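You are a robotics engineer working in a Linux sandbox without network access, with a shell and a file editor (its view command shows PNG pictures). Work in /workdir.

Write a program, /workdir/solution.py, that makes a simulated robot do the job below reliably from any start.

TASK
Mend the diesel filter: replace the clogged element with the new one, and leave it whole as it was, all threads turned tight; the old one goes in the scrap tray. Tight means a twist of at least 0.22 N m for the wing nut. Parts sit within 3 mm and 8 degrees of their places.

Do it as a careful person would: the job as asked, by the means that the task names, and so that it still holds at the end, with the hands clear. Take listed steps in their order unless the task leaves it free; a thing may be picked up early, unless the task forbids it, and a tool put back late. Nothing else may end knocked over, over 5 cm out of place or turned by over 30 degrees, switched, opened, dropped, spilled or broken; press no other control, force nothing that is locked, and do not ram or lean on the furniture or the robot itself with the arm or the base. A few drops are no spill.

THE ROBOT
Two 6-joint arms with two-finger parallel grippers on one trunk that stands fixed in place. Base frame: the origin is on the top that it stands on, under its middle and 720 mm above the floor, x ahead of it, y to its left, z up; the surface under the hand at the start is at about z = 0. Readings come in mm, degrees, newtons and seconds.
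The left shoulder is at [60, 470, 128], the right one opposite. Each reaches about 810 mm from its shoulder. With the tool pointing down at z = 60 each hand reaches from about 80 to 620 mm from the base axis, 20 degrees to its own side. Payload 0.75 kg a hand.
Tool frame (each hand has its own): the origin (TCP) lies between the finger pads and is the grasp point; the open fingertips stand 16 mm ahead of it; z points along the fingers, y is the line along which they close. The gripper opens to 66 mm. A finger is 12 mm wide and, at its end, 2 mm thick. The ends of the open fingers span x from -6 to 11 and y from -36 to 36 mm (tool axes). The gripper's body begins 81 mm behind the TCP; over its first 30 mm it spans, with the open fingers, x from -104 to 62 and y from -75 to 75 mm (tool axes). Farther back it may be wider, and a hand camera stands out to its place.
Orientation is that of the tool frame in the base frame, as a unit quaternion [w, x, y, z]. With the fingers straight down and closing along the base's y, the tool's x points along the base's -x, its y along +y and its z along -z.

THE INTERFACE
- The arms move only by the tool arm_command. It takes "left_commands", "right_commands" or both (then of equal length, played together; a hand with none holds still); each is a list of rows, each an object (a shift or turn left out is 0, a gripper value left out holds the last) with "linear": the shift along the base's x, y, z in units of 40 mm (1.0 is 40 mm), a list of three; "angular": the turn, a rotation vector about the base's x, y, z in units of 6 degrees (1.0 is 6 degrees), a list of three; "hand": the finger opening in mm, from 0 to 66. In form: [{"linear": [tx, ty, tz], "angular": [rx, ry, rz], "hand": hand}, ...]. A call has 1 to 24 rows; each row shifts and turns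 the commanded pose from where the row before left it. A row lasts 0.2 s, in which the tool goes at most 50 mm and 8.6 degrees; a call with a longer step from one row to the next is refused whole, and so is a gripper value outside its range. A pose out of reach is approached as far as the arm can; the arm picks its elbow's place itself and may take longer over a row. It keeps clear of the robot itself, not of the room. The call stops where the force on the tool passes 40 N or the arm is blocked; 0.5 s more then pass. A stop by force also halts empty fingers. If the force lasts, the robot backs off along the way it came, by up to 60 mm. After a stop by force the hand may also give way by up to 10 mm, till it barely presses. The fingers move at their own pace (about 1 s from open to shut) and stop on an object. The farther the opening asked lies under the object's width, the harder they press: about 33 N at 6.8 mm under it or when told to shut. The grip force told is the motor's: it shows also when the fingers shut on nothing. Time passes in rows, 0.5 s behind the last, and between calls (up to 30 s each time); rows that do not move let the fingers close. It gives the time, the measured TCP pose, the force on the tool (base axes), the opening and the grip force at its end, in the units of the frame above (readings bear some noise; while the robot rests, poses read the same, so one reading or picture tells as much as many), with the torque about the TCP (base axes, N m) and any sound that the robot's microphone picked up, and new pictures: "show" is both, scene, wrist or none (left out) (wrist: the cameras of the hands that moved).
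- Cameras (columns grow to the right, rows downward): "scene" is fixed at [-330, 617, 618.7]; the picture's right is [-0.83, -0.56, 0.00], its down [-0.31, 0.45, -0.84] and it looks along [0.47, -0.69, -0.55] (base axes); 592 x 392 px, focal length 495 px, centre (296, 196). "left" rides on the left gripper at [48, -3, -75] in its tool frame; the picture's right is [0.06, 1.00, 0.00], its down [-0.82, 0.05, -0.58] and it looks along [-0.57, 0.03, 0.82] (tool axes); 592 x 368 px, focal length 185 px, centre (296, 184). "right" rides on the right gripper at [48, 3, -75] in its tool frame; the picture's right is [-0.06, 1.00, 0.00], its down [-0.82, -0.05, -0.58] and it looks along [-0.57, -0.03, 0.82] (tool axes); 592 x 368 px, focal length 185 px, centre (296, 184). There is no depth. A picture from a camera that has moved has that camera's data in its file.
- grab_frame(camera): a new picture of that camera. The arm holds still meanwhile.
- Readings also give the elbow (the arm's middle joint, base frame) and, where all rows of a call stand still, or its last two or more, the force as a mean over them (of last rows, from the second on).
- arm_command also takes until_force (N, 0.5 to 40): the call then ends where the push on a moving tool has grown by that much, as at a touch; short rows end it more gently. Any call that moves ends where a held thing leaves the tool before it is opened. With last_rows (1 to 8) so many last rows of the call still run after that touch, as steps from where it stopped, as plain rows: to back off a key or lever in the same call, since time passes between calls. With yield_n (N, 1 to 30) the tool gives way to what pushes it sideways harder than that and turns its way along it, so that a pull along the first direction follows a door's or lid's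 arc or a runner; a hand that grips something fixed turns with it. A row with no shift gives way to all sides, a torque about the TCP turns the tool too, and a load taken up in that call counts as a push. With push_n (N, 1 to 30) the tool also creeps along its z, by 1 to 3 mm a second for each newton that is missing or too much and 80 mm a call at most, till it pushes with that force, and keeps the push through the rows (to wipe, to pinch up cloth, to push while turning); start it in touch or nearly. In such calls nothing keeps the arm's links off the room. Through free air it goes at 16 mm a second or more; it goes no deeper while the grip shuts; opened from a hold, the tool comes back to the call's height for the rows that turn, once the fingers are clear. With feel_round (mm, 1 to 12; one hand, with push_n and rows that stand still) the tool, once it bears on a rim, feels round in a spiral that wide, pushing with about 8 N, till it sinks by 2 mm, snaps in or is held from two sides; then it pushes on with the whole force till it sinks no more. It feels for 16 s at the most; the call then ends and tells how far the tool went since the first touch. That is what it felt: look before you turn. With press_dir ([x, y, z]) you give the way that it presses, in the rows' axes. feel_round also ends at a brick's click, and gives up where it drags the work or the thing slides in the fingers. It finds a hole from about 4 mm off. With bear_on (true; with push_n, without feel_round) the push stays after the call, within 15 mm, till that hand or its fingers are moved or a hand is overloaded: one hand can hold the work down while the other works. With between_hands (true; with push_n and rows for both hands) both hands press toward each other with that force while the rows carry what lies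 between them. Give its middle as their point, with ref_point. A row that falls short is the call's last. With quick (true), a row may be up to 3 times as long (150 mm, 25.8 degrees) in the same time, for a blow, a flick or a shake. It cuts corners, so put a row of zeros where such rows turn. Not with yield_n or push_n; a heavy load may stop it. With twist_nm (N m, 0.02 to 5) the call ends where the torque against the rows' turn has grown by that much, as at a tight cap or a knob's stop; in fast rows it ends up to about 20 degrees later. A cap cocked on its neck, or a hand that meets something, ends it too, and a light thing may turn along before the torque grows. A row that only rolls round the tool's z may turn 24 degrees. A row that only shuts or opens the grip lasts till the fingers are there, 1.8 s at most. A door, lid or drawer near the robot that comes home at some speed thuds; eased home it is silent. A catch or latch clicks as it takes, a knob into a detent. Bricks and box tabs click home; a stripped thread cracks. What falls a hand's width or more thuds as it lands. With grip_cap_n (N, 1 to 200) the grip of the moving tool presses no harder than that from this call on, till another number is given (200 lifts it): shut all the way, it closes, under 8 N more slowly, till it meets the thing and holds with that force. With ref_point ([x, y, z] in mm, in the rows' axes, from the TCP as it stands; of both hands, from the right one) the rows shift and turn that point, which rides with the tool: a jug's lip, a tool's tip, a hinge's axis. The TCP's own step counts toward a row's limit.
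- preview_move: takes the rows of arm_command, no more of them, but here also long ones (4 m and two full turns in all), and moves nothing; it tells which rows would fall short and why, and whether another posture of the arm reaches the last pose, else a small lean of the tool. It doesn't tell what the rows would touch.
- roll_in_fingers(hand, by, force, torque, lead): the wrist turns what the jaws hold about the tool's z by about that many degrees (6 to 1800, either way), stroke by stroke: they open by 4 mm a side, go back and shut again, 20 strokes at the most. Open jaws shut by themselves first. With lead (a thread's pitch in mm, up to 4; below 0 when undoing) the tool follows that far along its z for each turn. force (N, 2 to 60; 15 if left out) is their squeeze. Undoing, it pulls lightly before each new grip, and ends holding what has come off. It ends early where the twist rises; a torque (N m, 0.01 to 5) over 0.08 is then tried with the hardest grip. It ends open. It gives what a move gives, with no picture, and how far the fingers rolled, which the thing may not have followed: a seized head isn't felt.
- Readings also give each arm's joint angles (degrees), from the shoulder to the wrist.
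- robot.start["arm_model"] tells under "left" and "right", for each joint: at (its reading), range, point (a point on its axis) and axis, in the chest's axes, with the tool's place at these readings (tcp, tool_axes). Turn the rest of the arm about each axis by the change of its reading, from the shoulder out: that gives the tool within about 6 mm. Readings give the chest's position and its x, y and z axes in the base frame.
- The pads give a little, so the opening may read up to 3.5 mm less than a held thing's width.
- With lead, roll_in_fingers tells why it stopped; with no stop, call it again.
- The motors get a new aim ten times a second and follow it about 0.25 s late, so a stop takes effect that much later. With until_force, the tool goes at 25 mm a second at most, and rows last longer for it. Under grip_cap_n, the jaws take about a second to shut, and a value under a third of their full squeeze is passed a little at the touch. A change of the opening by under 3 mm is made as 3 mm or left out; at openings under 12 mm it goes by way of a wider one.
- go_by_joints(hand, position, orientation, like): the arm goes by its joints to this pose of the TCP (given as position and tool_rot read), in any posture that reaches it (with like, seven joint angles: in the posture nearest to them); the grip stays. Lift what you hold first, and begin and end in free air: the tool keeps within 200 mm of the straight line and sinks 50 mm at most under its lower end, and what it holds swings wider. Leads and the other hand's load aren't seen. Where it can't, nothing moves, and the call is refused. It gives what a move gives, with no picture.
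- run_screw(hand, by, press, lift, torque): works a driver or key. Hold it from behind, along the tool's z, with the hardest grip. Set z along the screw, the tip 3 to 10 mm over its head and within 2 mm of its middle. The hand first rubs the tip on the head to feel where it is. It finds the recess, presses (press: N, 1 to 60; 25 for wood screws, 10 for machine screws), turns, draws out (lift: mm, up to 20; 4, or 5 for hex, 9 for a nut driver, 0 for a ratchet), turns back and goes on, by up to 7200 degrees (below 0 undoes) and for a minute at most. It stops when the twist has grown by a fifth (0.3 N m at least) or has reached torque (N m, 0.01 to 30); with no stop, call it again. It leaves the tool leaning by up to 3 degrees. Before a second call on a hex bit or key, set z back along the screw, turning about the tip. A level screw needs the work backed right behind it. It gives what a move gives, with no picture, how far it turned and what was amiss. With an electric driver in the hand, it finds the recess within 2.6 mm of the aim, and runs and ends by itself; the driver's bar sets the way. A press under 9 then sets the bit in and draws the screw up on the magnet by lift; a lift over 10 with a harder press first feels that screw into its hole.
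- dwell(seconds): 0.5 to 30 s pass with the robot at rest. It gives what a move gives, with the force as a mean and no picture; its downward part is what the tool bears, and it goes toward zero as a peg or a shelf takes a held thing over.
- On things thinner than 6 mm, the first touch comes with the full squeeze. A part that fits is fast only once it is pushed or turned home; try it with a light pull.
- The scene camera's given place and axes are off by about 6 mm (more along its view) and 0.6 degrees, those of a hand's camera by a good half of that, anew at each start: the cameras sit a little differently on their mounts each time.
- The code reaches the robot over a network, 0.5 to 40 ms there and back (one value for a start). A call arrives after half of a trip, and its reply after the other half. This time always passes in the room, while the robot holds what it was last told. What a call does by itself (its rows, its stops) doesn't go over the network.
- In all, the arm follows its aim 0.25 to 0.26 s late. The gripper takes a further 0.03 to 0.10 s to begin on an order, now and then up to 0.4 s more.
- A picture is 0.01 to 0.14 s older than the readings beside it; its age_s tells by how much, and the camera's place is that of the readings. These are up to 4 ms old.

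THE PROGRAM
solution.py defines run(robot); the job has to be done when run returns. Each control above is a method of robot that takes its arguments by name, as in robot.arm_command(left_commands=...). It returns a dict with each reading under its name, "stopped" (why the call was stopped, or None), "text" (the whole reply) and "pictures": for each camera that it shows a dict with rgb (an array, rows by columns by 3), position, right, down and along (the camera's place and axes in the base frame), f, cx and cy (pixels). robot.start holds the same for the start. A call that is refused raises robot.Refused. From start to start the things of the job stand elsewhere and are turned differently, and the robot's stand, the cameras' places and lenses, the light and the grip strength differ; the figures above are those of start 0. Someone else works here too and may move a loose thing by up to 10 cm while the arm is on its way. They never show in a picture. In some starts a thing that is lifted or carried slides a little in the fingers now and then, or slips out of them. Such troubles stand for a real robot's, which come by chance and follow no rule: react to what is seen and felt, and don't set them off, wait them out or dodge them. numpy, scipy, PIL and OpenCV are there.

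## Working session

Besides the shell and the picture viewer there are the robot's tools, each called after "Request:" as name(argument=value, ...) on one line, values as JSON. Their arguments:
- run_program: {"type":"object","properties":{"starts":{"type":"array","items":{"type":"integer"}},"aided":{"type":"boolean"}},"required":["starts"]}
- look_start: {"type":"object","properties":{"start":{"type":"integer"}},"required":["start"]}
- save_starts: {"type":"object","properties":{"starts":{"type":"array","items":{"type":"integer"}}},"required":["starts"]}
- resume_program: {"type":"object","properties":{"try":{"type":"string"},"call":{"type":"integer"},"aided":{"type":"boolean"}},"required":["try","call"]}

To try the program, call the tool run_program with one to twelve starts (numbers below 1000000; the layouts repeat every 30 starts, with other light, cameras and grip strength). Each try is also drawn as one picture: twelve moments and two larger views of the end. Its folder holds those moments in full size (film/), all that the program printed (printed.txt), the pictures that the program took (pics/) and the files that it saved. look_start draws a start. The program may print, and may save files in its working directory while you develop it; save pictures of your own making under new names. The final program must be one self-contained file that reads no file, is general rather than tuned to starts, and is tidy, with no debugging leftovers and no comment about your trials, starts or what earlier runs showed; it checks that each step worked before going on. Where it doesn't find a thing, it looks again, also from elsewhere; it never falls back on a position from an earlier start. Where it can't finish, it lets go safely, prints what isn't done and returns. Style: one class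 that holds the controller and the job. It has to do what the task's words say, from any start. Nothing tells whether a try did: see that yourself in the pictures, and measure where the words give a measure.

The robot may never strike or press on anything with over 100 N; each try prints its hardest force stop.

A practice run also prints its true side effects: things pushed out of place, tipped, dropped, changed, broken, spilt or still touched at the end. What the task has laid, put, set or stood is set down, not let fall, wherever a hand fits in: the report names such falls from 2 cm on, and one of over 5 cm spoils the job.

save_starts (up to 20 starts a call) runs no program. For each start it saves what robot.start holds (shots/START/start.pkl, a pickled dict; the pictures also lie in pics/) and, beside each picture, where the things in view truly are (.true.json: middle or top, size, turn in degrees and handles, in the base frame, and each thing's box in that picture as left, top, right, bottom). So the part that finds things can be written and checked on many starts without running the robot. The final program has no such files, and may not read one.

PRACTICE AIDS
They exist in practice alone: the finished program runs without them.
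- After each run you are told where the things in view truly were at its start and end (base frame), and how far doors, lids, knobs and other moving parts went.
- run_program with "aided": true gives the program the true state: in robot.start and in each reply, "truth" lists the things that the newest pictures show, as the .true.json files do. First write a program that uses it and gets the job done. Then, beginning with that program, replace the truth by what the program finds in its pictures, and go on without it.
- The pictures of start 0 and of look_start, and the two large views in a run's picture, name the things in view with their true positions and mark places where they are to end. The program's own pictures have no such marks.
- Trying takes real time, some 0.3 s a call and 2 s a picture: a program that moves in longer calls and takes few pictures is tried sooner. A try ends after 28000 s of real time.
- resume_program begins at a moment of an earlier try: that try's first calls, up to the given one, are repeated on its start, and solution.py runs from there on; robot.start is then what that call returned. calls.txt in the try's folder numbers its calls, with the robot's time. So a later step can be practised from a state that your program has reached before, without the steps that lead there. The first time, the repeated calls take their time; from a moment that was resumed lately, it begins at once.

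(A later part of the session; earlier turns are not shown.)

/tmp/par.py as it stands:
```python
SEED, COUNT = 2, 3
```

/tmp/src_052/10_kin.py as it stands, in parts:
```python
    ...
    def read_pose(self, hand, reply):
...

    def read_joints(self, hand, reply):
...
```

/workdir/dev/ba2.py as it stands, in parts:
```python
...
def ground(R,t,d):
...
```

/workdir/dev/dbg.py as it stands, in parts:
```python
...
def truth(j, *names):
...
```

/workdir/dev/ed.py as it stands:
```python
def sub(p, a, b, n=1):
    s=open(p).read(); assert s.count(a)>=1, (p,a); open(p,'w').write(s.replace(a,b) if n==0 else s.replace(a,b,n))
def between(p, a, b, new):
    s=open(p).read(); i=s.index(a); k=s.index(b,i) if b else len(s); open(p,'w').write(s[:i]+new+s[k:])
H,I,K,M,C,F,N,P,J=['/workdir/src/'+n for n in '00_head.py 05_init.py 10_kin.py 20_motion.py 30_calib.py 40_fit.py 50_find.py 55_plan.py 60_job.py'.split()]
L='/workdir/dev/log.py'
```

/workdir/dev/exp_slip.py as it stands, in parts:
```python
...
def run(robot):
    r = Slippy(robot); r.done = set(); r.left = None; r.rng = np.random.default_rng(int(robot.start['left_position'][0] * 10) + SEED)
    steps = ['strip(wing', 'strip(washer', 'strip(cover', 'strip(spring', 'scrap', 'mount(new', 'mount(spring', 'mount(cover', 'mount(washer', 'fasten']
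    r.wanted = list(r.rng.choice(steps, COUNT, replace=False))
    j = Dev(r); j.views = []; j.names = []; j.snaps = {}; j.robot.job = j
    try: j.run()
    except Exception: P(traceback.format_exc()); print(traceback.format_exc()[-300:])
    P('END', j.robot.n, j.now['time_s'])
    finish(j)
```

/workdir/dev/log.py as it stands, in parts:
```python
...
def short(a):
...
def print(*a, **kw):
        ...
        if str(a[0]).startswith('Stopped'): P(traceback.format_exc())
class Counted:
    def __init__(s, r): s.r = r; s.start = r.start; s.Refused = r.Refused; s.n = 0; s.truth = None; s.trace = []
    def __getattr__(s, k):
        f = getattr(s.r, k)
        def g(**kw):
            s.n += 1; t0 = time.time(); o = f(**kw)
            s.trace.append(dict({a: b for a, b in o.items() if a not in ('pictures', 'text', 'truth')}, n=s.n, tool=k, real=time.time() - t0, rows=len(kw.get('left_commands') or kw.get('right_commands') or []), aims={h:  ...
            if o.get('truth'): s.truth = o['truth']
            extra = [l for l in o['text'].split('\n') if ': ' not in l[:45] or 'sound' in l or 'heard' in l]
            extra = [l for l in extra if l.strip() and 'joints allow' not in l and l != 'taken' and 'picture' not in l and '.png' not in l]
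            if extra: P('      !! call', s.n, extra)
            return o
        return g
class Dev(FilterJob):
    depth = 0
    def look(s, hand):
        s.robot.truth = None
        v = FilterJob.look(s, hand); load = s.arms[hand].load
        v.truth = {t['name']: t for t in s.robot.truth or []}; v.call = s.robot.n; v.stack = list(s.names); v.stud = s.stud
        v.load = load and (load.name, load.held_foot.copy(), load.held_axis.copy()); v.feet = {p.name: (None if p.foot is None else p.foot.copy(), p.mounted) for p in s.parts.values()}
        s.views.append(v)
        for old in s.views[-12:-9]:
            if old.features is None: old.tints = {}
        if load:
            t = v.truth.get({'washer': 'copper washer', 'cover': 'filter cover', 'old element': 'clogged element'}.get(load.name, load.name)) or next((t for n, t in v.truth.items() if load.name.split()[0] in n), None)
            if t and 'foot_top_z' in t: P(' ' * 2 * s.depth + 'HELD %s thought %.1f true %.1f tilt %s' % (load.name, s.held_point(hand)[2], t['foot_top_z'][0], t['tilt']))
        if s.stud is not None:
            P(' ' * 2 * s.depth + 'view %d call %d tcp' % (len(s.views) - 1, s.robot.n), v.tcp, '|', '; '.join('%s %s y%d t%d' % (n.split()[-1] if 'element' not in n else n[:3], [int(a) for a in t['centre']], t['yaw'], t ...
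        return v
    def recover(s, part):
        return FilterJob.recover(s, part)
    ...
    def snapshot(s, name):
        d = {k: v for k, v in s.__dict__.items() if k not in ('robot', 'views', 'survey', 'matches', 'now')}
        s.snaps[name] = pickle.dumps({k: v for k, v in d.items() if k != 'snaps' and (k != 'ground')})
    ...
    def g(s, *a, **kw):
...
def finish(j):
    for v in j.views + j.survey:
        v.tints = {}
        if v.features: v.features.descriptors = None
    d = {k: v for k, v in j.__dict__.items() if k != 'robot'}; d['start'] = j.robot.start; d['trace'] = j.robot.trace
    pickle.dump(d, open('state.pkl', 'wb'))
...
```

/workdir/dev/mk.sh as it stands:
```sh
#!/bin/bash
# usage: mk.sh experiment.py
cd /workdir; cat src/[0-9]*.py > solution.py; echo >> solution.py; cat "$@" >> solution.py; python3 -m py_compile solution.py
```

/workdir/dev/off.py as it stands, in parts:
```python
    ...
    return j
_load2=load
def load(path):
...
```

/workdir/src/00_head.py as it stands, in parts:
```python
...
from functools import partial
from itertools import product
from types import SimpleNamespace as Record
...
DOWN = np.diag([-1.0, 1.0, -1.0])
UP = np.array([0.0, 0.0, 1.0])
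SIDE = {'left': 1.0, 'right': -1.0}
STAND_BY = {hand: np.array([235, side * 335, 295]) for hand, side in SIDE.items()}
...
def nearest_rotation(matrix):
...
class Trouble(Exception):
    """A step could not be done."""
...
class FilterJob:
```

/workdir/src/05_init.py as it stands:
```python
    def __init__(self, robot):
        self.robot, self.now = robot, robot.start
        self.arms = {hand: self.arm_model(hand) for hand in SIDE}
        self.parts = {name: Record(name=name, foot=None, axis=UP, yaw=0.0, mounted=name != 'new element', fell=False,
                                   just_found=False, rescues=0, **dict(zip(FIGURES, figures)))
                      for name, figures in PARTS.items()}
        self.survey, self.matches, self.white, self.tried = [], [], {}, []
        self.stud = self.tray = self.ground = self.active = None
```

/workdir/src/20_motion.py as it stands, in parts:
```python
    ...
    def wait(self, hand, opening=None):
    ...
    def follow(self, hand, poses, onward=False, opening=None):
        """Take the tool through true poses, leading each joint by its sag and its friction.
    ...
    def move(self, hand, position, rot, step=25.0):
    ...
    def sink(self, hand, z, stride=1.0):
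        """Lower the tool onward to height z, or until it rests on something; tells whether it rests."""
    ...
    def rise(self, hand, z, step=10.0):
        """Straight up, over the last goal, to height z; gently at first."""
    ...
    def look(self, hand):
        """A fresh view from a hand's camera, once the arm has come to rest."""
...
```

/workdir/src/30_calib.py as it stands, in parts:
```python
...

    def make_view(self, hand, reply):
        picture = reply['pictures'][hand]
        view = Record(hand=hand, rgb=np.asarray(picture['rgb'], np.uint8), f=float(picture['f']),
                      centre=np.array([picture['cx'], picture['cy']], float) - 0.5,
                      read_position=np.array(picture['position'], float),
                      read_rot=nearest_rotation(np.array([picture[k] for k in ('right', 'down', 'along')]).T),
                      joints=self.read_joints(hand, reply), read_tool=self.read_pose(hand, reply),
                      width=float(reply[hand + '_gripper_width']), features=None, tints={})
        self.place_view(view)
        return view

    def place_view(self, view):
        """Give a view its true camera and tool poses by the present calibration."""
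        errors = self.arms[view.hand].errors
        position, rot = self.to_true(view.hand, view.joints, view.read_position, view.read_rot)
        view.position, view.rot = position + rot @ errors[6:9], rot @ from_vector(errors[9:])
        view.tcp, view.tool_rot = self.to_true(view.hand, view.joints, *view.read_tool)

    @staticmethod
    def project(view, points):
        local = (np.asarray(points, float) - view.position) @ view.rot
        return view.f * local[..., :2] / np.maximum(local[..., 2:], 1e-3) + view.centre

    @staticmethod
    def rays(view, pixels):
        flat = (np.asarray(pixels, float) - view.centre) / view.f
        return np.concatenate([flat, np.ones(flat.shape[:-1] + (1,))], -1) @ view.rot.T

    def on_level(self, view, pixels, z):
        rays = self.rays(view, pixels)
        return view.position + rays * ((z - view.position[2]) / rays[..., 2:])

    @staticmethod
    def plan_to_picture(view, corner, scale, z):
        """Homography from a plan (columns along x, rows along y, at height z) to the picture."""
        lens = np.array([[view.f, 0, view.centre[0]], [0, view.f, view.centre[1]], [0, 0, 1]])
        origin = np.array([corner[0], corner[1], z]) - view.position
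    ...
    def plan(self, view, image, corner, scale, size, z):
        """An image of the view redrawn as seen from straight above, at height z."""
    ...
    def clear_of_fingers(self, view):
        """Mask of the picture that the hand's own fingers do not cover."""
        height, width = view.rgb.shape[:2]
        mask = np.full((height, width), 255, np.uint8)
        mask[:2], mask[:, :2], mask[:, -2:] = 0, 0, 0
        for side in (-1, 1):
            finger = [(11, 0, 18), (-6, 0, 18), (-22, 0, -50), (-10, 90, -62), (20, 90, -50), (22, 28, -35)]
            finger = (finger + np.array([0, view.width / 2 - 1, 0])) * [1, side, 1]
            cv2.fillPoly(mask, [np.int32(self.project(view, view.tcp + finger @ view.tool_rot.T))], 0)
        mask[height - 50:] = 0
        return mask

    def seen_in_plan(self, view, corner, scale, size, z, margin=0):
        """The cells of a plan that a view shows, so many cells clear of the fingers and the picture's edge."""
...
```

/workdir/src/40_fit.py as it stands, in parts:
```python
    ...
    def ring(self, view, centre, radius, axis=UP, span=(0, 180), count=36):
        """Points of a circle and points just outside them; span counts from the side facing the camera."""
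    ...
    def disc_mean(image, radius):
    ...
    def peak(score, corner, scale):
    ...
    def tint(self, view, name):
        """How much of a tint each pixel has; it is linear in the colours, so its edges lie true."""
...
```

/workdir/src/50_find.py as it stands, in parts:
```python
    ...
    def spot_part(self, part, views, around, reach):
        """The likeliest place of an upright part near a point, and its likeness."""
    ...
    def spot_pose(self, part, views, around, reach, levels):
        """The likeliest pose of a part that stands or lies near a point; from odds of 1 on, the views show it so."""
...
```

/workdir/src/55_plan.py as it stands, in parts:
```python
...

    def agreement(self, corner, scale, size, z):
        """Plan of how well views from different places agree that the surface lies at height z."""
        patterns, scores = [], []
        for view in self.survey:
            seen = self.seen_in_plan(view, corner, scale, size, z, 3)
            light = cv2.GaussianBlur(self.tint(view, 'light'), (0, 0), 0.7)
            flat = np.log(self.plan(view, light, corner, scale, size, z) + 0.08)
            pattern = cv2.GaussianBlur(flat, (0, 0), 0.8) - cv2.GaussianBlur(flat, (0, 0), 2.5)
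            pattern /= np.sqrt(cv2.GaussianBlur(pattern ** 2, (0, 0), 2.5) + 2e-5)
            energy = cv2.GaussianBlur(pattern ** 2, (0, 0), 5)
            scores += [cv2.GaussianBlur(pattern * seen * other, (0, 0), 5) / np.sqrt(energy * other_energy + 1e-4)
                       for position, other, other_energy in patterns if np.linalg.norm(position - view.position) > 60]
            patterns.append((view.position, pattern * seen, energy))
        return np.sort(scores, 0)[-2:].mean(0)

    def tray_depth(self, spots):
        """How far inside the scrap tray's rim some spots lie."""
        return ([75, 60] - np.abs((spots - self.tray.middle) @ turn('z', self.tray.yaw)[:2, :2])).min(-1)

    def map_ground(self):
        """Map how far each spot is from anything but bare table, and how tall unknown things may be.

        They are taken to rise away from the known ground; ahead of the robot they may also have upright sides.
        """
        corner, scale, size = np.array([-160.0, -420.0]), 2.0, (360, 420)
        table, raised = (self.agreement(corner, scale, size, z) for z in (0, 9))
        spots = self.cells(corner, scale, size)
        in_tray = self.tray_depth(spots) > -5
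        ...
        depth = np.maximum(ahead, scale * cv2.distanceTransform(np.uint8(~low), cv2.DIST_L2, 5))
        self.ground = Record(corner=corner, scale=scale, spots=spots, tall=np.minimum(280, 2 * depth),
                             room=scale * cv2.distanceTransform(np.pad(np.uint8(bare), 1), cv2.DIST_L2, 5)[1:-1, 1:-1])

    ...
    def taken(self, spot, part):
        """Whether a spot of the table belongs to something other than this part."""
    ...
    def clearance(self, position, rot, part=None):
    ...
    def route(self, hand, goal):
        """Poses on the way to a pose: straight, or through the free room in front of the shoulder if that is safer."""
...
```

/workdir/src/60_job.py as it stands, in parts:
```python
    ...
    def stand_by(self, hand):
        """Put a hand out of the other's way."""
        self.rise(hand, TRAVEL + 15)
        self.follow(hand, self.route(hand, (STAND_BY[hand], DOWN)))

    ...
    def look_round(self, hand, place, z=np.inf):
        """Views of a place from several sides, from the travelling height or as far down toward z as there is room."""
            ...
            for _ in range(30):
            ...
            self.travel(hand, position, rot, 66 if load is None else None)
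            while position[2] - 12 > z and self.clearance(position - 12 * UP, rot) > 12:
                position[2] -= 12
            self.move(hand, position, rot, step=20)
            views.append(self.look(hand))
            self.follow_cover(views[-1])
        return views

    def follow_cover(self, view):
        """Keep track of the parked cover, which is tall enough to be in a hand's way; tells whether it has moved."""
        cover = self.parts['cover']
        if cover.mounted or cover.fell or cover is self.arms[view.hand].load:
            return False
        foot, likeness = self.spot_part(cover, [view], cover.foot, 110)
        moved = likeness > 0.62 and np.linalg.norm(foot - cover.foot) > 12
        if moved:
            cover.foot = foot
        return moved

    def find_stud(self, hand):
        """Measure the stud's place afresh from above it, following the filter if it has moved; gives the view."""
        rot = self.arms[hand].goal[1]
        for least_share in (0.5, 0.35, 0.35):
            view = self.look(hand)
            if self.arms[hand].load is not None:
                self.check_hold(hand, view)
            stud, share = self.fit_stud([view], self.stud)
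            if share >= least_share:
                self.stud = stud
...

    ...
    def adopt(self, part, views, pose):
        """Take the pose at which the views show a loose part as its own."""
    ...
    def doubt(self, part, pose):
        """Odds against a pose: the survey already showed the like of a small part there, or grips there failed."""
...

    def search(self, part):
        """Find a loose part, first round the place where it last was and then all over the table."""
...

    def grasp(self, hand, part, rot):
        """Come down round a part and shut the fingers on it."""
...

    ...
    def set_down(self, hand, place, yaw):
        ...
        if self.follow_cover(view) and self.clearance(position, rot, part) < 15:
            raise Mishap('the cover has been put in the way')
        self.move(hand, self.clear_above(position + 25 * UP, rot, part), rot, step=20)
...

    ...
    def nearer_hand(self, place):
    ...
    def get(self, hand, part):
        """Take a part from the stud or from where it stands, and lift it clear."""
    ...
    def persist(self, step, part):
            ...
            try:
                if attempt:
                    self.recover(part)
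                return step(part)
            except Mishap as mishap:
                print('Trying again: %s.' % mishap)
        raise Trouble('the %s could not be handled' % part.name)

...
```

```bash
cd /workdir; cp -r src /tmp/src_054; cat > /tmp/e.py <<'E'
exec(open('/workdir/dev/ed.py').read())
between(C,"    def make_view(self","    def place_view",'''    @staticmethod
    def camera_view(camera, reply):
        """A camera's picture with its lens and its pose as they are told."""
        picture = reply['pictures'][camera]
        return Record(camera=camera, rgb=np.asarray(picture['rgb'], np.uint8), f=float(picture['f']), tints={},
                      centre=np.array([picture['cx'], picture['cy']], float) - 0.5,
                      position=np.array(picture['position'], float),
                      rot=nearest_rotation(np.array([picture[k] for k in ('right', 'down', 'along')]).T))

    def make_view(self, hand, reply):
        """The view of a hand's camera, with the readings that place it."""
        view = self.camera_view(hand, reply)
        view.joints, view.width = self.read_joints(hand, reply), float(reply[hand + '_gripper_width'])
        view.read_camera, view.read_tool = (view.position, view.rot), self.read_pose(hand, reply)
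        self.place_view(view)
        return view

''')
sub(C,"view.read_position, view.read_rot","*view.read_camera")
for f in (C,F,N,P,J): 
    s=open(f).read(); open(f,'w').write(s.replace('view.hand','view.camera'))
sub(C,"""        mask[:2], mask[:, :2], mask[:, -2:] = 0, 0, 0
""","""        if view.camera == 'scene':
            return mask
        mask[:2], mask[:, :2], mask[:, -2:] = 0, 0, 0
""")
sub(I,"self.white, self.tried = [], [], {}, []","self.white, self.tried = [], [], {'scene': np.full(3, 128)}, []")
between(P,"    def agreement(self","    def tray_depth",'''    def pattern(self, view, corner, scale, size, z):
        """Plan of a view's fine pattern at height z, evened in contrast, and of its energy."""
        light = cv2.GaussianBlur(self.tint(view, 'light'), (0, 0), 0.7)
        flat = np.log(self.plan(view, light, corner, scale, size, z) + 0.08)
        pattern = cv2.GaussianBlur(flat, (0, 0), 0.8) - cv2.GaussianBlur(flat, (0, 0), 2.5)
        pattern /= np.sqrt(cv2.GaussianBlur(pattern ** 2, (0, 0), 2.5) + 2e-5)
        return pattern * self.seen_in_plan(view, corner, scale, size, z, 3), cv2.GaussianBlur(pattern ** 2, (0, 0), 5)

    def agreement(self, corner, scale, size, z):
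        """Plan of how well views from different places agree that the surface lies at height z."""
        patterns = [(view.position, *self.pattern(view, corner, scale, size, z)) for view in self.survey]
        scores = [cv2.GaussianBlur(pattern * other, (0, 0), 5) / np.sqrt(energy * other_energy + 1e-4)
                  for (place, pattern, energy), (other_place, other, other_energy) in combinations(patterns, 2)
                  if np.linalg.norm(place - other_place) > 60]
        return np.sort(scores, 0)[-2:].mean(0)

''')
sub(H,"from itertools import product","from itertools import combinations, product")
sub(P,"self.ground = Record(corner=corner, scale=scale, spots=spots,","self.ground = Record(corner=corner, scale=scale, size=size, spots=spots,")
sub('/workdir/dev/off.py',"_load2=load","""_load0=load
def load(path):
    j=_load0(path)
    for v in list(j.survey)+list(getattr(j,'views',[])):
        if hasattr(v,'hand'): v.camera=v.hand; v.read_camera=(v.read_position,v.read_rot)
    j.white.setdefault('scene',np.full(3,128))
    if j.ground is not None: j.ground.size=(360,420)
    return j
_load2=load""")
E
python3 /tmp/e.py; grep -n "\.hand\b" src/* dev/log.py; cat > /tmp/a.py <<'E'
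exec(open('/workdir/dev/off.py').read())
for f in sorted(glob.glob('/workdir/runs/05[0-4]_*/state.pkl')):
    if '053' in f: continue
    j=load(f); g=j.ground; j.views=[]
    v=j.camera_view('scene',j.robot.start)
    known=sum(j.pattern(s,g.corner,g.scale,g.size,0)[0] for s in j.survey)*(g.room>0)
    fits=cv2.matchTemplate(np.pad(j.pattern(v,g.corner,g.scale,g.size,0)[0],45),np.float32(known),cv2.TM_CCORR)
    sh,val=j.peak(fits,-45*g.scale,g.scale)
    r,c=np.unravel_index(fits.argmax(),fits.shape); f2=fits.copy(); f2[max(0,r-8):r+9,max(0,c-8):c+9]=0
    print(f[14:26],int(f[23:26])%30,sh,'%.1f %.1f'%(val/fits.std(),f2.max()/fits.std()),round(np.linalg.norm(v.position-[150,0,0])/v.f,1))
E
python3 /tmp/a.py
```

```text
050_start209 29 [12. -4.] 14.6 3.1 2.6
050_start210 0 [-18. -24.] 12.9 5.1 2.0
050_start211 1 [-14.  -6.] 20.3 3.0 2.7
050_start212 2 [22.  0.] 20.4 3.0 2.8
050_start213 3 [18.  8.] 14.3 3.2 1.9
050_start214 4 [-6. 10.] 17.9 3.4 2.5
050_start341 11 [4. 6.] 16.2 3.2 1.9
050_start388 28 [-26.  -6.] 13.4 4.4 2.2
051_start215 5 [-8. -6.] 17.7 3.7 2.5
051_start216 6 [-2.  4.] 19.0 2.5 1.9
051_start217 7 [ 8. -2.] 15.8 3.6 2.1
051_start218 8 [  2. -10.] 19.3 3.8 1.9
051_start219 9 [8. 6.] 18.8 3.3 2.6
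051_start220 10 [-8. -8.] 15.8 3.0 2.6
051_start221 11 [12. -6.] 21.4 3.2 2.0
051_start222 12 [-6. -2.] 18.2 2.9 2.1
052_start221 11 [12. -6.] 21.5 3.2 2.0
052_start223 13 [-2. -4.] 14.9 3.1 3.1
052_start224 14 [-2. 12.] 22.1 2.8 2.1
052_start225 15 [ -4. -14.] 18.8 2.9 1.8
052_start226 16 [6. 4.] 12.2 3.9 1.9
052_start227 17 [ 2. -6.] 17.6 3.4 2.0
052_start228 18 [-8. -2.] 21.4 2.6 1.9
052_start229 19 [-8. 10.] 20.3 3.4 2.3
054_start230 20 [0. 0.] 19.8 3.3 2.6
054_start231 21 [16.  8.] 21.9 2.9 1.9
054_start232 22 [-16. -10.] 16.5 2.8 2.5
054_start233 23 [ 4. -4.] 14.6 3.0 1.9
054_start234 24 [12. 14.] 23.2 2.8 2.0
054_start235 25 [-2. -2.] 18.6 2.9 2.0
054_start236 26 [ 4. -6.] 19.9 3.1 2.5
054_start237 27 [12.  0.] 20.5 2.8 2.4
```

```bash
cd /workdir; cat > /tmp/e.py <<'E'
exec(open('/workdir/dev/ed.py').read())
sub(J,"self.follow(hand, self.route(hand, (STAND_BY[hand], DOWN)))","self.follow(hand, self.route(hand, (STAND_BY[hand], DOWN)), opening=66)")
between(J,"            while position[2] - 12 > z and","    def find_stud(",'''            while position[2] - 12 > z and self.clearance(position - 12 * UP, rot) > 12:
                position[2] -= 12
            self.move(hand, np.r_[position[:2], max(position[2], 130)], rot, step=20)
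            if position[2] < 130 and self.sink(hand, position[2] + 1, stride=14):
                self.rise(hand, self.pose(hand)[0][2] + 20)
            views.append(self.look(hand))
            self.follow_tall_parts(views[-1])
        return views

    def overview(self):
        """The fixed camera's view with both hands standing by."""
        for hand in SIDE:
            self.stand_by(hand)
        self.wait(hand)
        return self.camera_view('scene', self.robot.grab_frame(camera='scene'))

    def follow_tall_parts(self, view):
        """Keep track of the loose parts that are tall enough to be in a hand's way; tells whether one has moved."""
        moved = False
        for part in (self.parts['cover'], self.parts['new element']):
            if not (part.mounted or part.fell or part is self.arms[view.camera].load):
                foot, likeness = self.spot_part(part, [view], part.foot, 110)
                if likeness > part.stands + 0.07 and np.linalg.norm(foot - part.foot) > 12:
                    part.foot, moved = (part.foot, moved) if self.taken(foot[:2], part) else (foot, True)
        return moved

''')
sub(J,"""                if likeness > part.stands + 0.07 and np.linalg.norm(foot - part.foot) > 12:
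                    part.foot, moved = (part.foot, moved) if self.taken(foot[:2], part) else (foot, True)
""","""                elsewhere = np.linalg.norm(foot - part.foot) > 12 and not self.taken(foot[:2], part)
                if elsewhere and likeness > part.stands + 0.07:
                    part.foot, moved = foot, True
""")
sub(J,"self.follow_cover(","self.follow_tall_parts(",0)
sub(J,"'the cover has been put in the way'","'a part has been put in the way'")
between(J,"    def search(self","    def grasp(",'''    def changes(self, part):
        """Spots at which the fixed camera shows something else than at the start of the step, the plainest first."""
        view, frame, spots = self.overview(), (self.ground.corner, self.ground.scale, self.ground.size), []
        known = sum(self.pattern(each, *frame, 0)[0] for each in self.survey) * (self.ground.room > 0)
        fits = cv2.matchTemplate(np.pad(self.pattern(view, *frame, 0)[0], 40), np.float32(known), cv2.TM_CCORR)
        view.position[:2] -= self.peak(fits, -40 * self.ground.scale, self.ground.scale)[0]
        before, after = (cv2.GaussianBlur(np.sqrt(np.float32(each.rgb)), (0, 0), 0.7) for each in (self.before, view))
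        change = np.maximum(after - cv2.dilate(before, None), cv2.erode(before, None) - after).max(2).clip(0, 2)
        seat = [self.ring(view, np.r_[self.stud, part.seat + z], part.radius + 8)[0] for z in (-3, part.height + 3)]
        cv2.fillConvexPoly(change, cv2.convexHull(np.int32(self.project(view, np.concatenate(seat)))), 0)
        score = self.disc_mean(self.plan(view, change, *frame, 4 + part.height / 2.5), part.radius / self.ground.scale)
        score *= self.ground.tall < 80
        while len(spots) < 4 and score.max() > 0.1:
            spots.append(self.peak(score, *frame[:2])[0])
            score *= np.linalg.norm(self.ground.spots - spots[-1], axis=2) > part.radius + 20
        return spots

    def leads(self, part):
        """Rounds of places to look at closely, as middle, levels and reach, each with the odds that will do after it.

        The part is sought where the scene has changed and where it was left, and then all over the table.
        """
        last, reach = part.foot[:2], 10 + part.height / 3
        spots = self.changes(part) + [last] * (not part.fell)
        yield [(spot, self.levels(spot), reach) for spot in spots if not self.taken(spot, part)], 0.8
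        places = np.array(list(product((40, 190, 340), (-330, -165, 0, 165, 330))))
        for count, place in enumerate([last, *places[np.argsort(np.linalg.norm(places - last, axis=1))]]):
            guesses = self.guesses(part, self.look_round(self.nearer_hand(place), place), place)[:4]
            yield ([(pose.middle, [pose.level] if pose.level > 9 else self.levels(pose.middle), 14) for pose in guesses],
                   max(0.85, 1.1 - 0.04 * count))

    def examine(self, part, spot, levels, reach):
        """Look for a part closely round a spot: the odds that it is there, the views and its pose."""
        try:
            views = self.look_round(self.nearer_hand(spot), spot, max(levels) + part.height + 45)
        except Mishap:
            return 0, None, None
        if reach > 19:
            spot = self.spot_pose(part, views, spot, reach, levels).middle
        pose = self.spot_pose(part, views, spot, min(reach, 19), levels)
        return min(1.5, pose.odds) - self.doubt(part, pose), views, pose

    def search(self, part):
        """Find a loose part that has fallen or has been moved."""
        checked, best = [], (0, None, None)
        for leads, enough in self.leads(part):
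            for spot, levels, reach in leads:
                if best[0] < 1.2 and all(np.linalg.norm(spot - other) > 12 for other in checked):
                    checked.append(spot)
                    best = max(best, self.examine(part, spot, levels, reach), key=lambda entry: entry[0])
            if best[0] > enough:
                part.just_found = True
                return self.adopt(part, *best[1:])
        raise Trouble('the %s does not show' % part.name)

''')
sub(J,"""                if attempt:
                    self.recover(part)
""","""                if attempt:
                    self.recover(part)
                else:
                    self.before = self.overview()
""")
sub(I,"self.ground = self.active = None","self.ground = self.active = self.before = None")
sub(L,"        if v.features: v.features.descriptors = None","        if getattr(v, 'features', None): v.features.descriptors = None")
sub(L,"if old.features is None:","if getattr(old, 'features', None) is None:")
sub(L,"    def recover(s, part):","""    def overview(s):
        s.robot.truth = None; v = FilterJob.overview(s); v.truth = {t['name']: t for t in s.robot.truth or []}; s.last_overview = v; return v
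    def changes(s, part):
        r = FilterJob.changes(s, part); v = s.last_overview; v.tints = {}
        t = v.truth.get(TRUE[part.name])
        s.__dict__.setdefault('scenes', []).append(Record(before=s.before, after=v, name=part.name, spots=r, stud=s.stud, call=s.robot.n))
        P(' ' * 2 * s.depth + 'changes', ' '.join(map(str, r)), 'TRUE', t and (t['centre'], t['tilt'])); return r
    def examine(s, part, *a):
        r = FilterJob.examine(s, part, *a); P(' ' * 2 * s.depth + 'examined', short(a), '-> %.2f' % r[0]); return r
    def recover(s, part):""")
sub(L,"class Dev(FilterJob):","TRUE = {'washer': 'copper washer', 'cover': 'filter cover', 'old element': 'clogged element', 'spring': 'filter spring', 'new element': 'new element', 'wing nut': 'wing nut'}\nclass Dev(FilterJob):")
sub(L,"('robot', 'views', 'survey', 'matches', 'now')","('robot', 'views', 'survey', 'matches', 'now', 'scenes', 'last_overview', 'before')")
sub(L,"s.n += 1; t0 = time.time(); o = f(**kw)","""s.n += 1; t0 = time.time()
            if s.n > MOST: raise KeyboardInterrupt
            o = f(**kw)""")
sub(L,"class Counted:","MOST = 1900\nclass Counted:")
sub(L,"    except Exception: P(traceback","    except BaseException: P(traceback")
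sub('/workdir/dev/exp_slip.py',"    except Exception: P(traceback","    except BaseException: P(traceback")
sub('/workdir/dev/exp_slip.py',"r.rng.choice(steps, COUNT","r.rng.choice(steps[:STEPS], COUNT")
sub('/workdir/dev/exp_slip.py',"    j = Dev(r);","""    if STEPS < 10:
        def stop(s, part): raise KeyboardInterrupt
        Dev.mount = stop
    j = Dev(r);""")
E
python3 /tmp/e.py; grep -n "features" src/30_calib.py src/40_fit.py | head -20; awk 'length>120{print FILENAME":"FNR":"length}' src/60_job.py
```

```text
src/30_calib.py:72:    def table_features(self, view):
src/30_calib.py:89:        first, second = a.features, b.features
src/30_calib.py:101:        view.features = self.table_features(view)
src/30_calib.py:102:        if view.features is not None:
src/40_fit.py:186:        pixels = np.concatenate([self.sample(view.rgb, view.features.pixels[None])[0]
src/60_job.py:151:121
```

```bash
cd /workdir; cat > /tmp/e.py <<'E'
exec(open('/workdir/dev/ed.py').read())
sub(J,"last, reach = part.foot[:2], 10 + part.height / 3","last, reach = part.foot[:2], max(18, part.height / 2.4)")
sub(J,"""            spot = self.spot_pose(part, views, spot, reach, levels).middle
        pose = self.spot_pose(part, views, spot, min(reach, 19), levels)
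""","""            spot, reach = self.spot_pose(part, views, spot, reach, levels).middle, 14
        pose = self.spot_pose(part, views, spot, reach, levels)
""")
sub(J,"""            yield ([(pose.middle, [pose.level] if pose.level > 9 else self.levels(pose.middle), 14) for pose in guesses],
                   max(0.85, 1.1 - 0.04 * count))
""","""            leads = [(pose.middle, [pose.level] if pose.level > 9 else self.levels(pose.middle), 14) for pose in guesses]
            yield leads, max(0.85, 1.1 - 0.04 * count)
""")
sub(J,"leads = [(pose.middle, [pose.level] if pose.level > 9 else self.levels(pose.middle), 14) for pose in guesses]","leads = [(p.middle, [p.level] if p.level > 9 else self.levels(p.middle), 14) for p in guesses]")
E
python3 /tmp/e.py; echo "SEED, COUNT, STEPS, MOST = 3, 5, 5, 1300" > /tmp/par.py; dev/mk.sh dev/log.py dev/exp_slip.py /tmp/par.py
```

```text
(no output)
```

Request:
run_program(starts=[230,235,253,241], aided=true)

```text
start 230: the program ran to its end; ended at 807 s after 569 calls; force stops 0; side effects: none; picture: runs/055_start230/film.png
truly, at the start (base frame, mm): filter head middle [166.0, -21.0, 72.0], turned -98.0 degrees; new element middle [131.0, 179.0, 39.0], turned 25.0 degrees; filter cover middle [166.0, -21.0, 87.0], turned -98.0 degrees; wing nut middle [166.0, -21.0, 147.0], turned -98.0 degrees; scrap top [97.0, -253.0, 4.0], turned -109.0 degrees; thick short bolt middle [502.0, 419.0, 11.0], turned 67.0 degrees; big nut middle [519.0, 471.0, 9.0], turned -70.0 degrees; thin short bolt middle [528.0, 455.0, 9.0], turned 105.0 degrees; leaflet middle [432.0, -31.0, 133.0], turned -96.0 degrees; ball stud middle [594.0, 462.0, 16.0], turned to -0.0 degrees (shut 0.0, open 22.0); bolt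 nut middle [611.0, 520.0, 12.0], turned -94.0 degrees; ball joint middle [630.0, 447.0, 14.0], turned 122.0 degrees; long bright bolt middle [638.0, 494.0, 13.0], turned 86.0 degrees; scrap tray middle [97.0, -253.0, 18.0], turned -109.0 degrees; longer dark bolt middle [649.0, 517.0, 13.0], turned -94.0 degrees; longest bolt middle [665.0, 538.0, 12.0], turned 85.0 degrees
truly, at the end (base frame, mm): filter head middle [166.0, -21.0, 72.0], turned -98.0 degrees; new element middle [131.0, 179.0, 39.0], turned 25.0 degrees; filter spring middle [250.0, 133.0, 10.0], turned -96.0 degrees; filter cover middle [242.0, -292.0, 47.0], turned -117.0 degrees; copper washer middle [241.0, -213.0, 2.0], turned -92.0 degrees; wing nut middle [240.0, -153.0, 11.0], turned 150.0 degrees; clogged element middle [98.0, -253.0, 34.0], turned -23.0 degrees; scrap top [97.0, -253.0, 4.0], turned -109.0 degrees; scrap tray middle [97.0, -253.0, 18.0], turned -109.0 degrees; filter board middle [86.0, 221.0, 11.0], turned -103.0 degrees; thick short bolt middle [502.0, 419.0, 11.0], turned 67.0 degrees; leaflet middle [432.0, -31.0, 133.0], turned -96.0 degrees; thin short bolt middle [528.0, 455.0, 9.0], turned 105.0 degrees
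truly, parts that move: ball stud turns from 0 (shut) to 22 (open) degrees: -0 at the start, -0 to -0 on the way, -0 at the end
DROP strip(wing nut) [ 235. -150.   28.]
DROP strip(washer) [ 239. -222.  191.]
Trying again: the washer has left the fingers.
DROP strip(cover) [ 238. -304.  238.]
Trying again: the cover has left the fingers.
DROP strip(spring) [250. 132.  34.]
DROP scrap(old element) [161. -19. 220.]
Trying again: the old element has left the fingers.
 self.parts[steps[0][1]])
    ~~~~~~~~~~~~^^^^^^^^^^^^^^^^^^^^^^^^^^^^^^^^^^^^^^
  File "solution.py", line 1792, in persist
    return step(part)
  File "solution.py", line 1958, in stop
    def stop(s, part): raise KeyboardInterrupt
                       ^^^^^^^^^^^^^^^^^^^^^^^
KeyboardInterrupt

start 235: the program ran to its end; ended at 2101 s after 1300 calls; force stops 0; side effects: none; picture: runs/055_start235/film.png
truly, at the start (base frame, mm): filter head middle [167.0, -54.0, 72.0], turned 95.0 degrees; new element middle [138.0, -226.0, 39.0], turned 24.0 degrees; filter cover middle [167.0, -54.0, 87.0], turned 95.0 degrees; copper washer middle [167.0, -54.0, 135.0], turned 95.0 degrees; wing nut middle [167.0, -54.0, 147.0], turned 95.0 degrees; scrap top [117.0, 226.0, 4.0], turned 58.0 degrees; scrap tray middle [117.0, 226.0, 18.0], turned 58.0 degrees; filter board middle [137.0, -286.0, 11.0], turned 84.0 degrees
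truly, at the end (base frame, mm): filter head middle [167.0, -46.0, 72.0], turned 87.0 degrees; new element middle [125.0, -321.0, 39.0], turned 31.0 degrees; filter spring middle [0.0, -238.0, 10.0], turned 20.0 degrees; filter cover middle [192.0, 88.0, 47.0], turned 115.0 degrees; copper washer middle [60.0, -182.0, 2.0], turned -3.0 degrees; wing nut middle [48.0, -142.0, 11.0], turned -114.0 degrees; clogged element middle [167.0, -46.0, 70.0], turned 94.0 degrees; scrap top [117.0, 226.0, 4.0], turned 58.0 degrees; filter board middle [137.0, -286.0, 11.0], turned 84.0 degrees; scrap tray middle [117.0, 226.0, 18.0], turned 58.0 degrees; leaflet middle [-219.0, -41.0, 133.0], turned 101.0 degrees
truly, parts that move: ball stud turns from 0 (shut) to 22 (open) degrees: -0 at the start, -0 to -0 on the way, -0 at the end
DROP strip(wing nut) [  36. -140.  136.]
Trying again: the wing nut has left the fingers.
DROP strip(washer) [  21. -191.  189.]
Trying again: the washer has left the fingers.
DROP strip(cover) [192.  81. 234.]
Trying again: the cover has left the fingers.
DROP strip(spring) [ -10. -239.   42.]
Trying again: the spring has left the fingers.
DROP scrap(old element) [169. -48. 137.]
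Trying again: the old element has left the fingers.
5, in look
    v = FilterJob.look(s, hand); load = s.arms[hand].load
  File "solution.py", line 388, in look
    picture = self.robot.grab_frame(camera=hand)
  File "solution.py", line 1851, in g
    if s.n > MOST: raise KeyboardInterrupt
                   ^^^^^^^^^^^^^^^^^^^^^^^
KeyboardInterrupt

start 253: the program ran to its end; ended at 2137 s after 1300 calls; force stops 0; side effects: df old was dropped, not set down; picture: runs/055_start253/film.png
truly, at the start (base frame, mm): filter head middle [185.0, -17.0, 72.0], turned 90.0 degrees; new element middle [146.0, -275.0, 39.0], turned -157.0 degrees; filter cover middle [185.0, -17.0, 87.0], turned 90.0 degrees; wing nut middle [185.0, -17.0, 147.0], turned 90.0 degrees; scrap top [186.0, 160.0, 4.0], turned 90.0 degrees; scrap tray middle [186.0, 160.0, 18.0], turned 90.0 degrees; filter board middle [157.0, -248.0, 11.0], turned 75.0 degrees
truly, at the end (base frame, mm): filter head middle [185.0, -17.0, 72.0], turned 90.0 degrees; new element middle [146.0, -275.0, 39.0], turned -157.0 degrees; filter spring middle [37.0, 244.0, 10.0], turned 73.0 degrees; filter cover middle [10.0, -236.0, 47.0], turned 130.0 degrees; copper washer middle [-2.0, 240.0, 2.0], turned 158.0 degrees; wing nut middle [65.0, -122.0, 11.0], turned -94.0 degrees; clogged element middle [187.0, 121.0, 34.0], turned 20.0 degrees; scrap top [186.0, 160.0, 4.0], turned 90.0 degrees; scrap tray middle [186.0, 160.0, 18.0], turned 90.0 degrees; filter board middle [157.0, -248.0, 11.0], turned 75.0 degrees
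truly, parts that move: ball stud turns from 0 (shut) to 22 (open) degrees: -0 at the start, -0 to -0 on the way, -0 at the end
DROP strip(wing nut) [  51. -130.  191.]
Trying again: the wing nut has left the fingers.
DROP strip(washer) [186. -26. 180.]
Trying again: the washer has left the fingers.
DROP strip(cover) [181. -18. 194.]
Trying again: the cover has left the fingers.
DROP strip(spring) [ 35. 236. 190.]
Trying again: the spring has left the fingers.
Trying again: the fingers did not shut on the spring.
Trying again: the fingers did not shut on the spring.
DROP scrap(old element) [194. 124. 217.]
Trying again: the old element has left the fingers.
, line 260, in command
    reply = self.robot.arm_command(**{hand + '_commands': rows})
  File "solution.py", line 1943, in arm_command
    return call(**kw)
  File "solution.py", line 1851, in g
    if s.n > MOST: raise KeyboardInterrupt
                   ^^^^^^^^^^^^^^^^^^^^^^^
KeyboardInterrupt

start 241: the program ran to its end; ended at 2104 s after 1300 calls; force stops 0; side effects: none; picture: runs/055_start241/film.png
truly, at the start (base frame, mm): filter head middle [221.0, -49.0, 72.0], turned -93.0 degrees; new element middle [86.0, 207.0, 39.0], turned 1.0 degrees; filter cover middle [221.0, -49.0, 87.0], turned -93.0 degrees; copper washer middle [221.0, -49.0, 135.0], turned -93.0 degrees; wing nut middle [221.0, -49.0, 147.0], turned -93.0 degrees; scrap top [98.0, -265.0, 4.0], turned -109.0 degrees; leaflet middle [425.0, -78.0, 133.0], turned -98.0 degrees; scrap tray middle [98.0, -265.0, 18.0], turned -109.0 degrees; thick short bolt middle [502.0, 369.0, 11.0], turned 67.0 degrees; big nut middle [519.0, 421.0, 9.0], turned -70.0 degrees; thin short bolt middle [528.0, 405.0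, 9.0], turned 105.0 degrees; ball stud middle [594.0, 412.0, 16.0], turned to -0.0 degrees (shut 0.0, open 22.0); mount bracket middle [250.0, 796.0, 25.0], turned -90.0 degrees
truly, at the end (base frame, mm): filter head middle [221.0, -50.0, 72.0], turned -93.0 degrees; new element middle [86.0, 207.0, 39.0], turned 1.0 degrees; filter cover middle [221.0, -50.0, 87.0], turned -93.0 degrees; copper washer middle [221.0, -50.0, 136.0], turned -93.0 degrees; wing nut middle [171.0, -305.0, 11.0], turned 43.0 degrees; scrap top [92.0, -282.0, 4.0], turned -115.0 degrees; scrap tray middle [92.0, -282.0, 18.0], turned -115.0 degrees; leaflet middle [425.0, -78.0, 133.0], turned -98.0 degrees; filter board middle [127.0, 144.0, 11.0], turned -90.0 degrees; thick short bolt middle [502.0, 369.0, 11.0], turned 67.0 degrees; thin short bolt middle [528.0, 405.0, 9.0], turned 105.0 degrees
truly, parts that move: ball stud turns from 0 (shut) to 22 (open) degrees: -0 at the start, -0 to -0 on the way, -0 at the end
DROP strip(wing nut) [222. -54. 182.]
Trying again: the wing nut has left the fingers.
Trying again: the fingers met something beside the wing nut.
Trying again: the fingers met something beside the wing nut.
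Trying again: the wing nut does not stand where it should.
Trying again: the wing nut does not stand where it should.
Trying again: the wing nut does not stand where it should.
Trying again: the wing nut does not stand where it should.
Trying again: the wing nut has left the fingers.
, line 260, in command
    reply = self.robot.arm_command(**{hand + '_commands': rows})
  File "solution.py", line 1943, in arm_command
    return call(**kw)
  File "solution.py", line 1851, in g
    if s.n > MOST: raise KeyboardInterrupt
                   ^^^^^^^^^^^^^^^^^^^^^^^
KeyboardInterrupt
```

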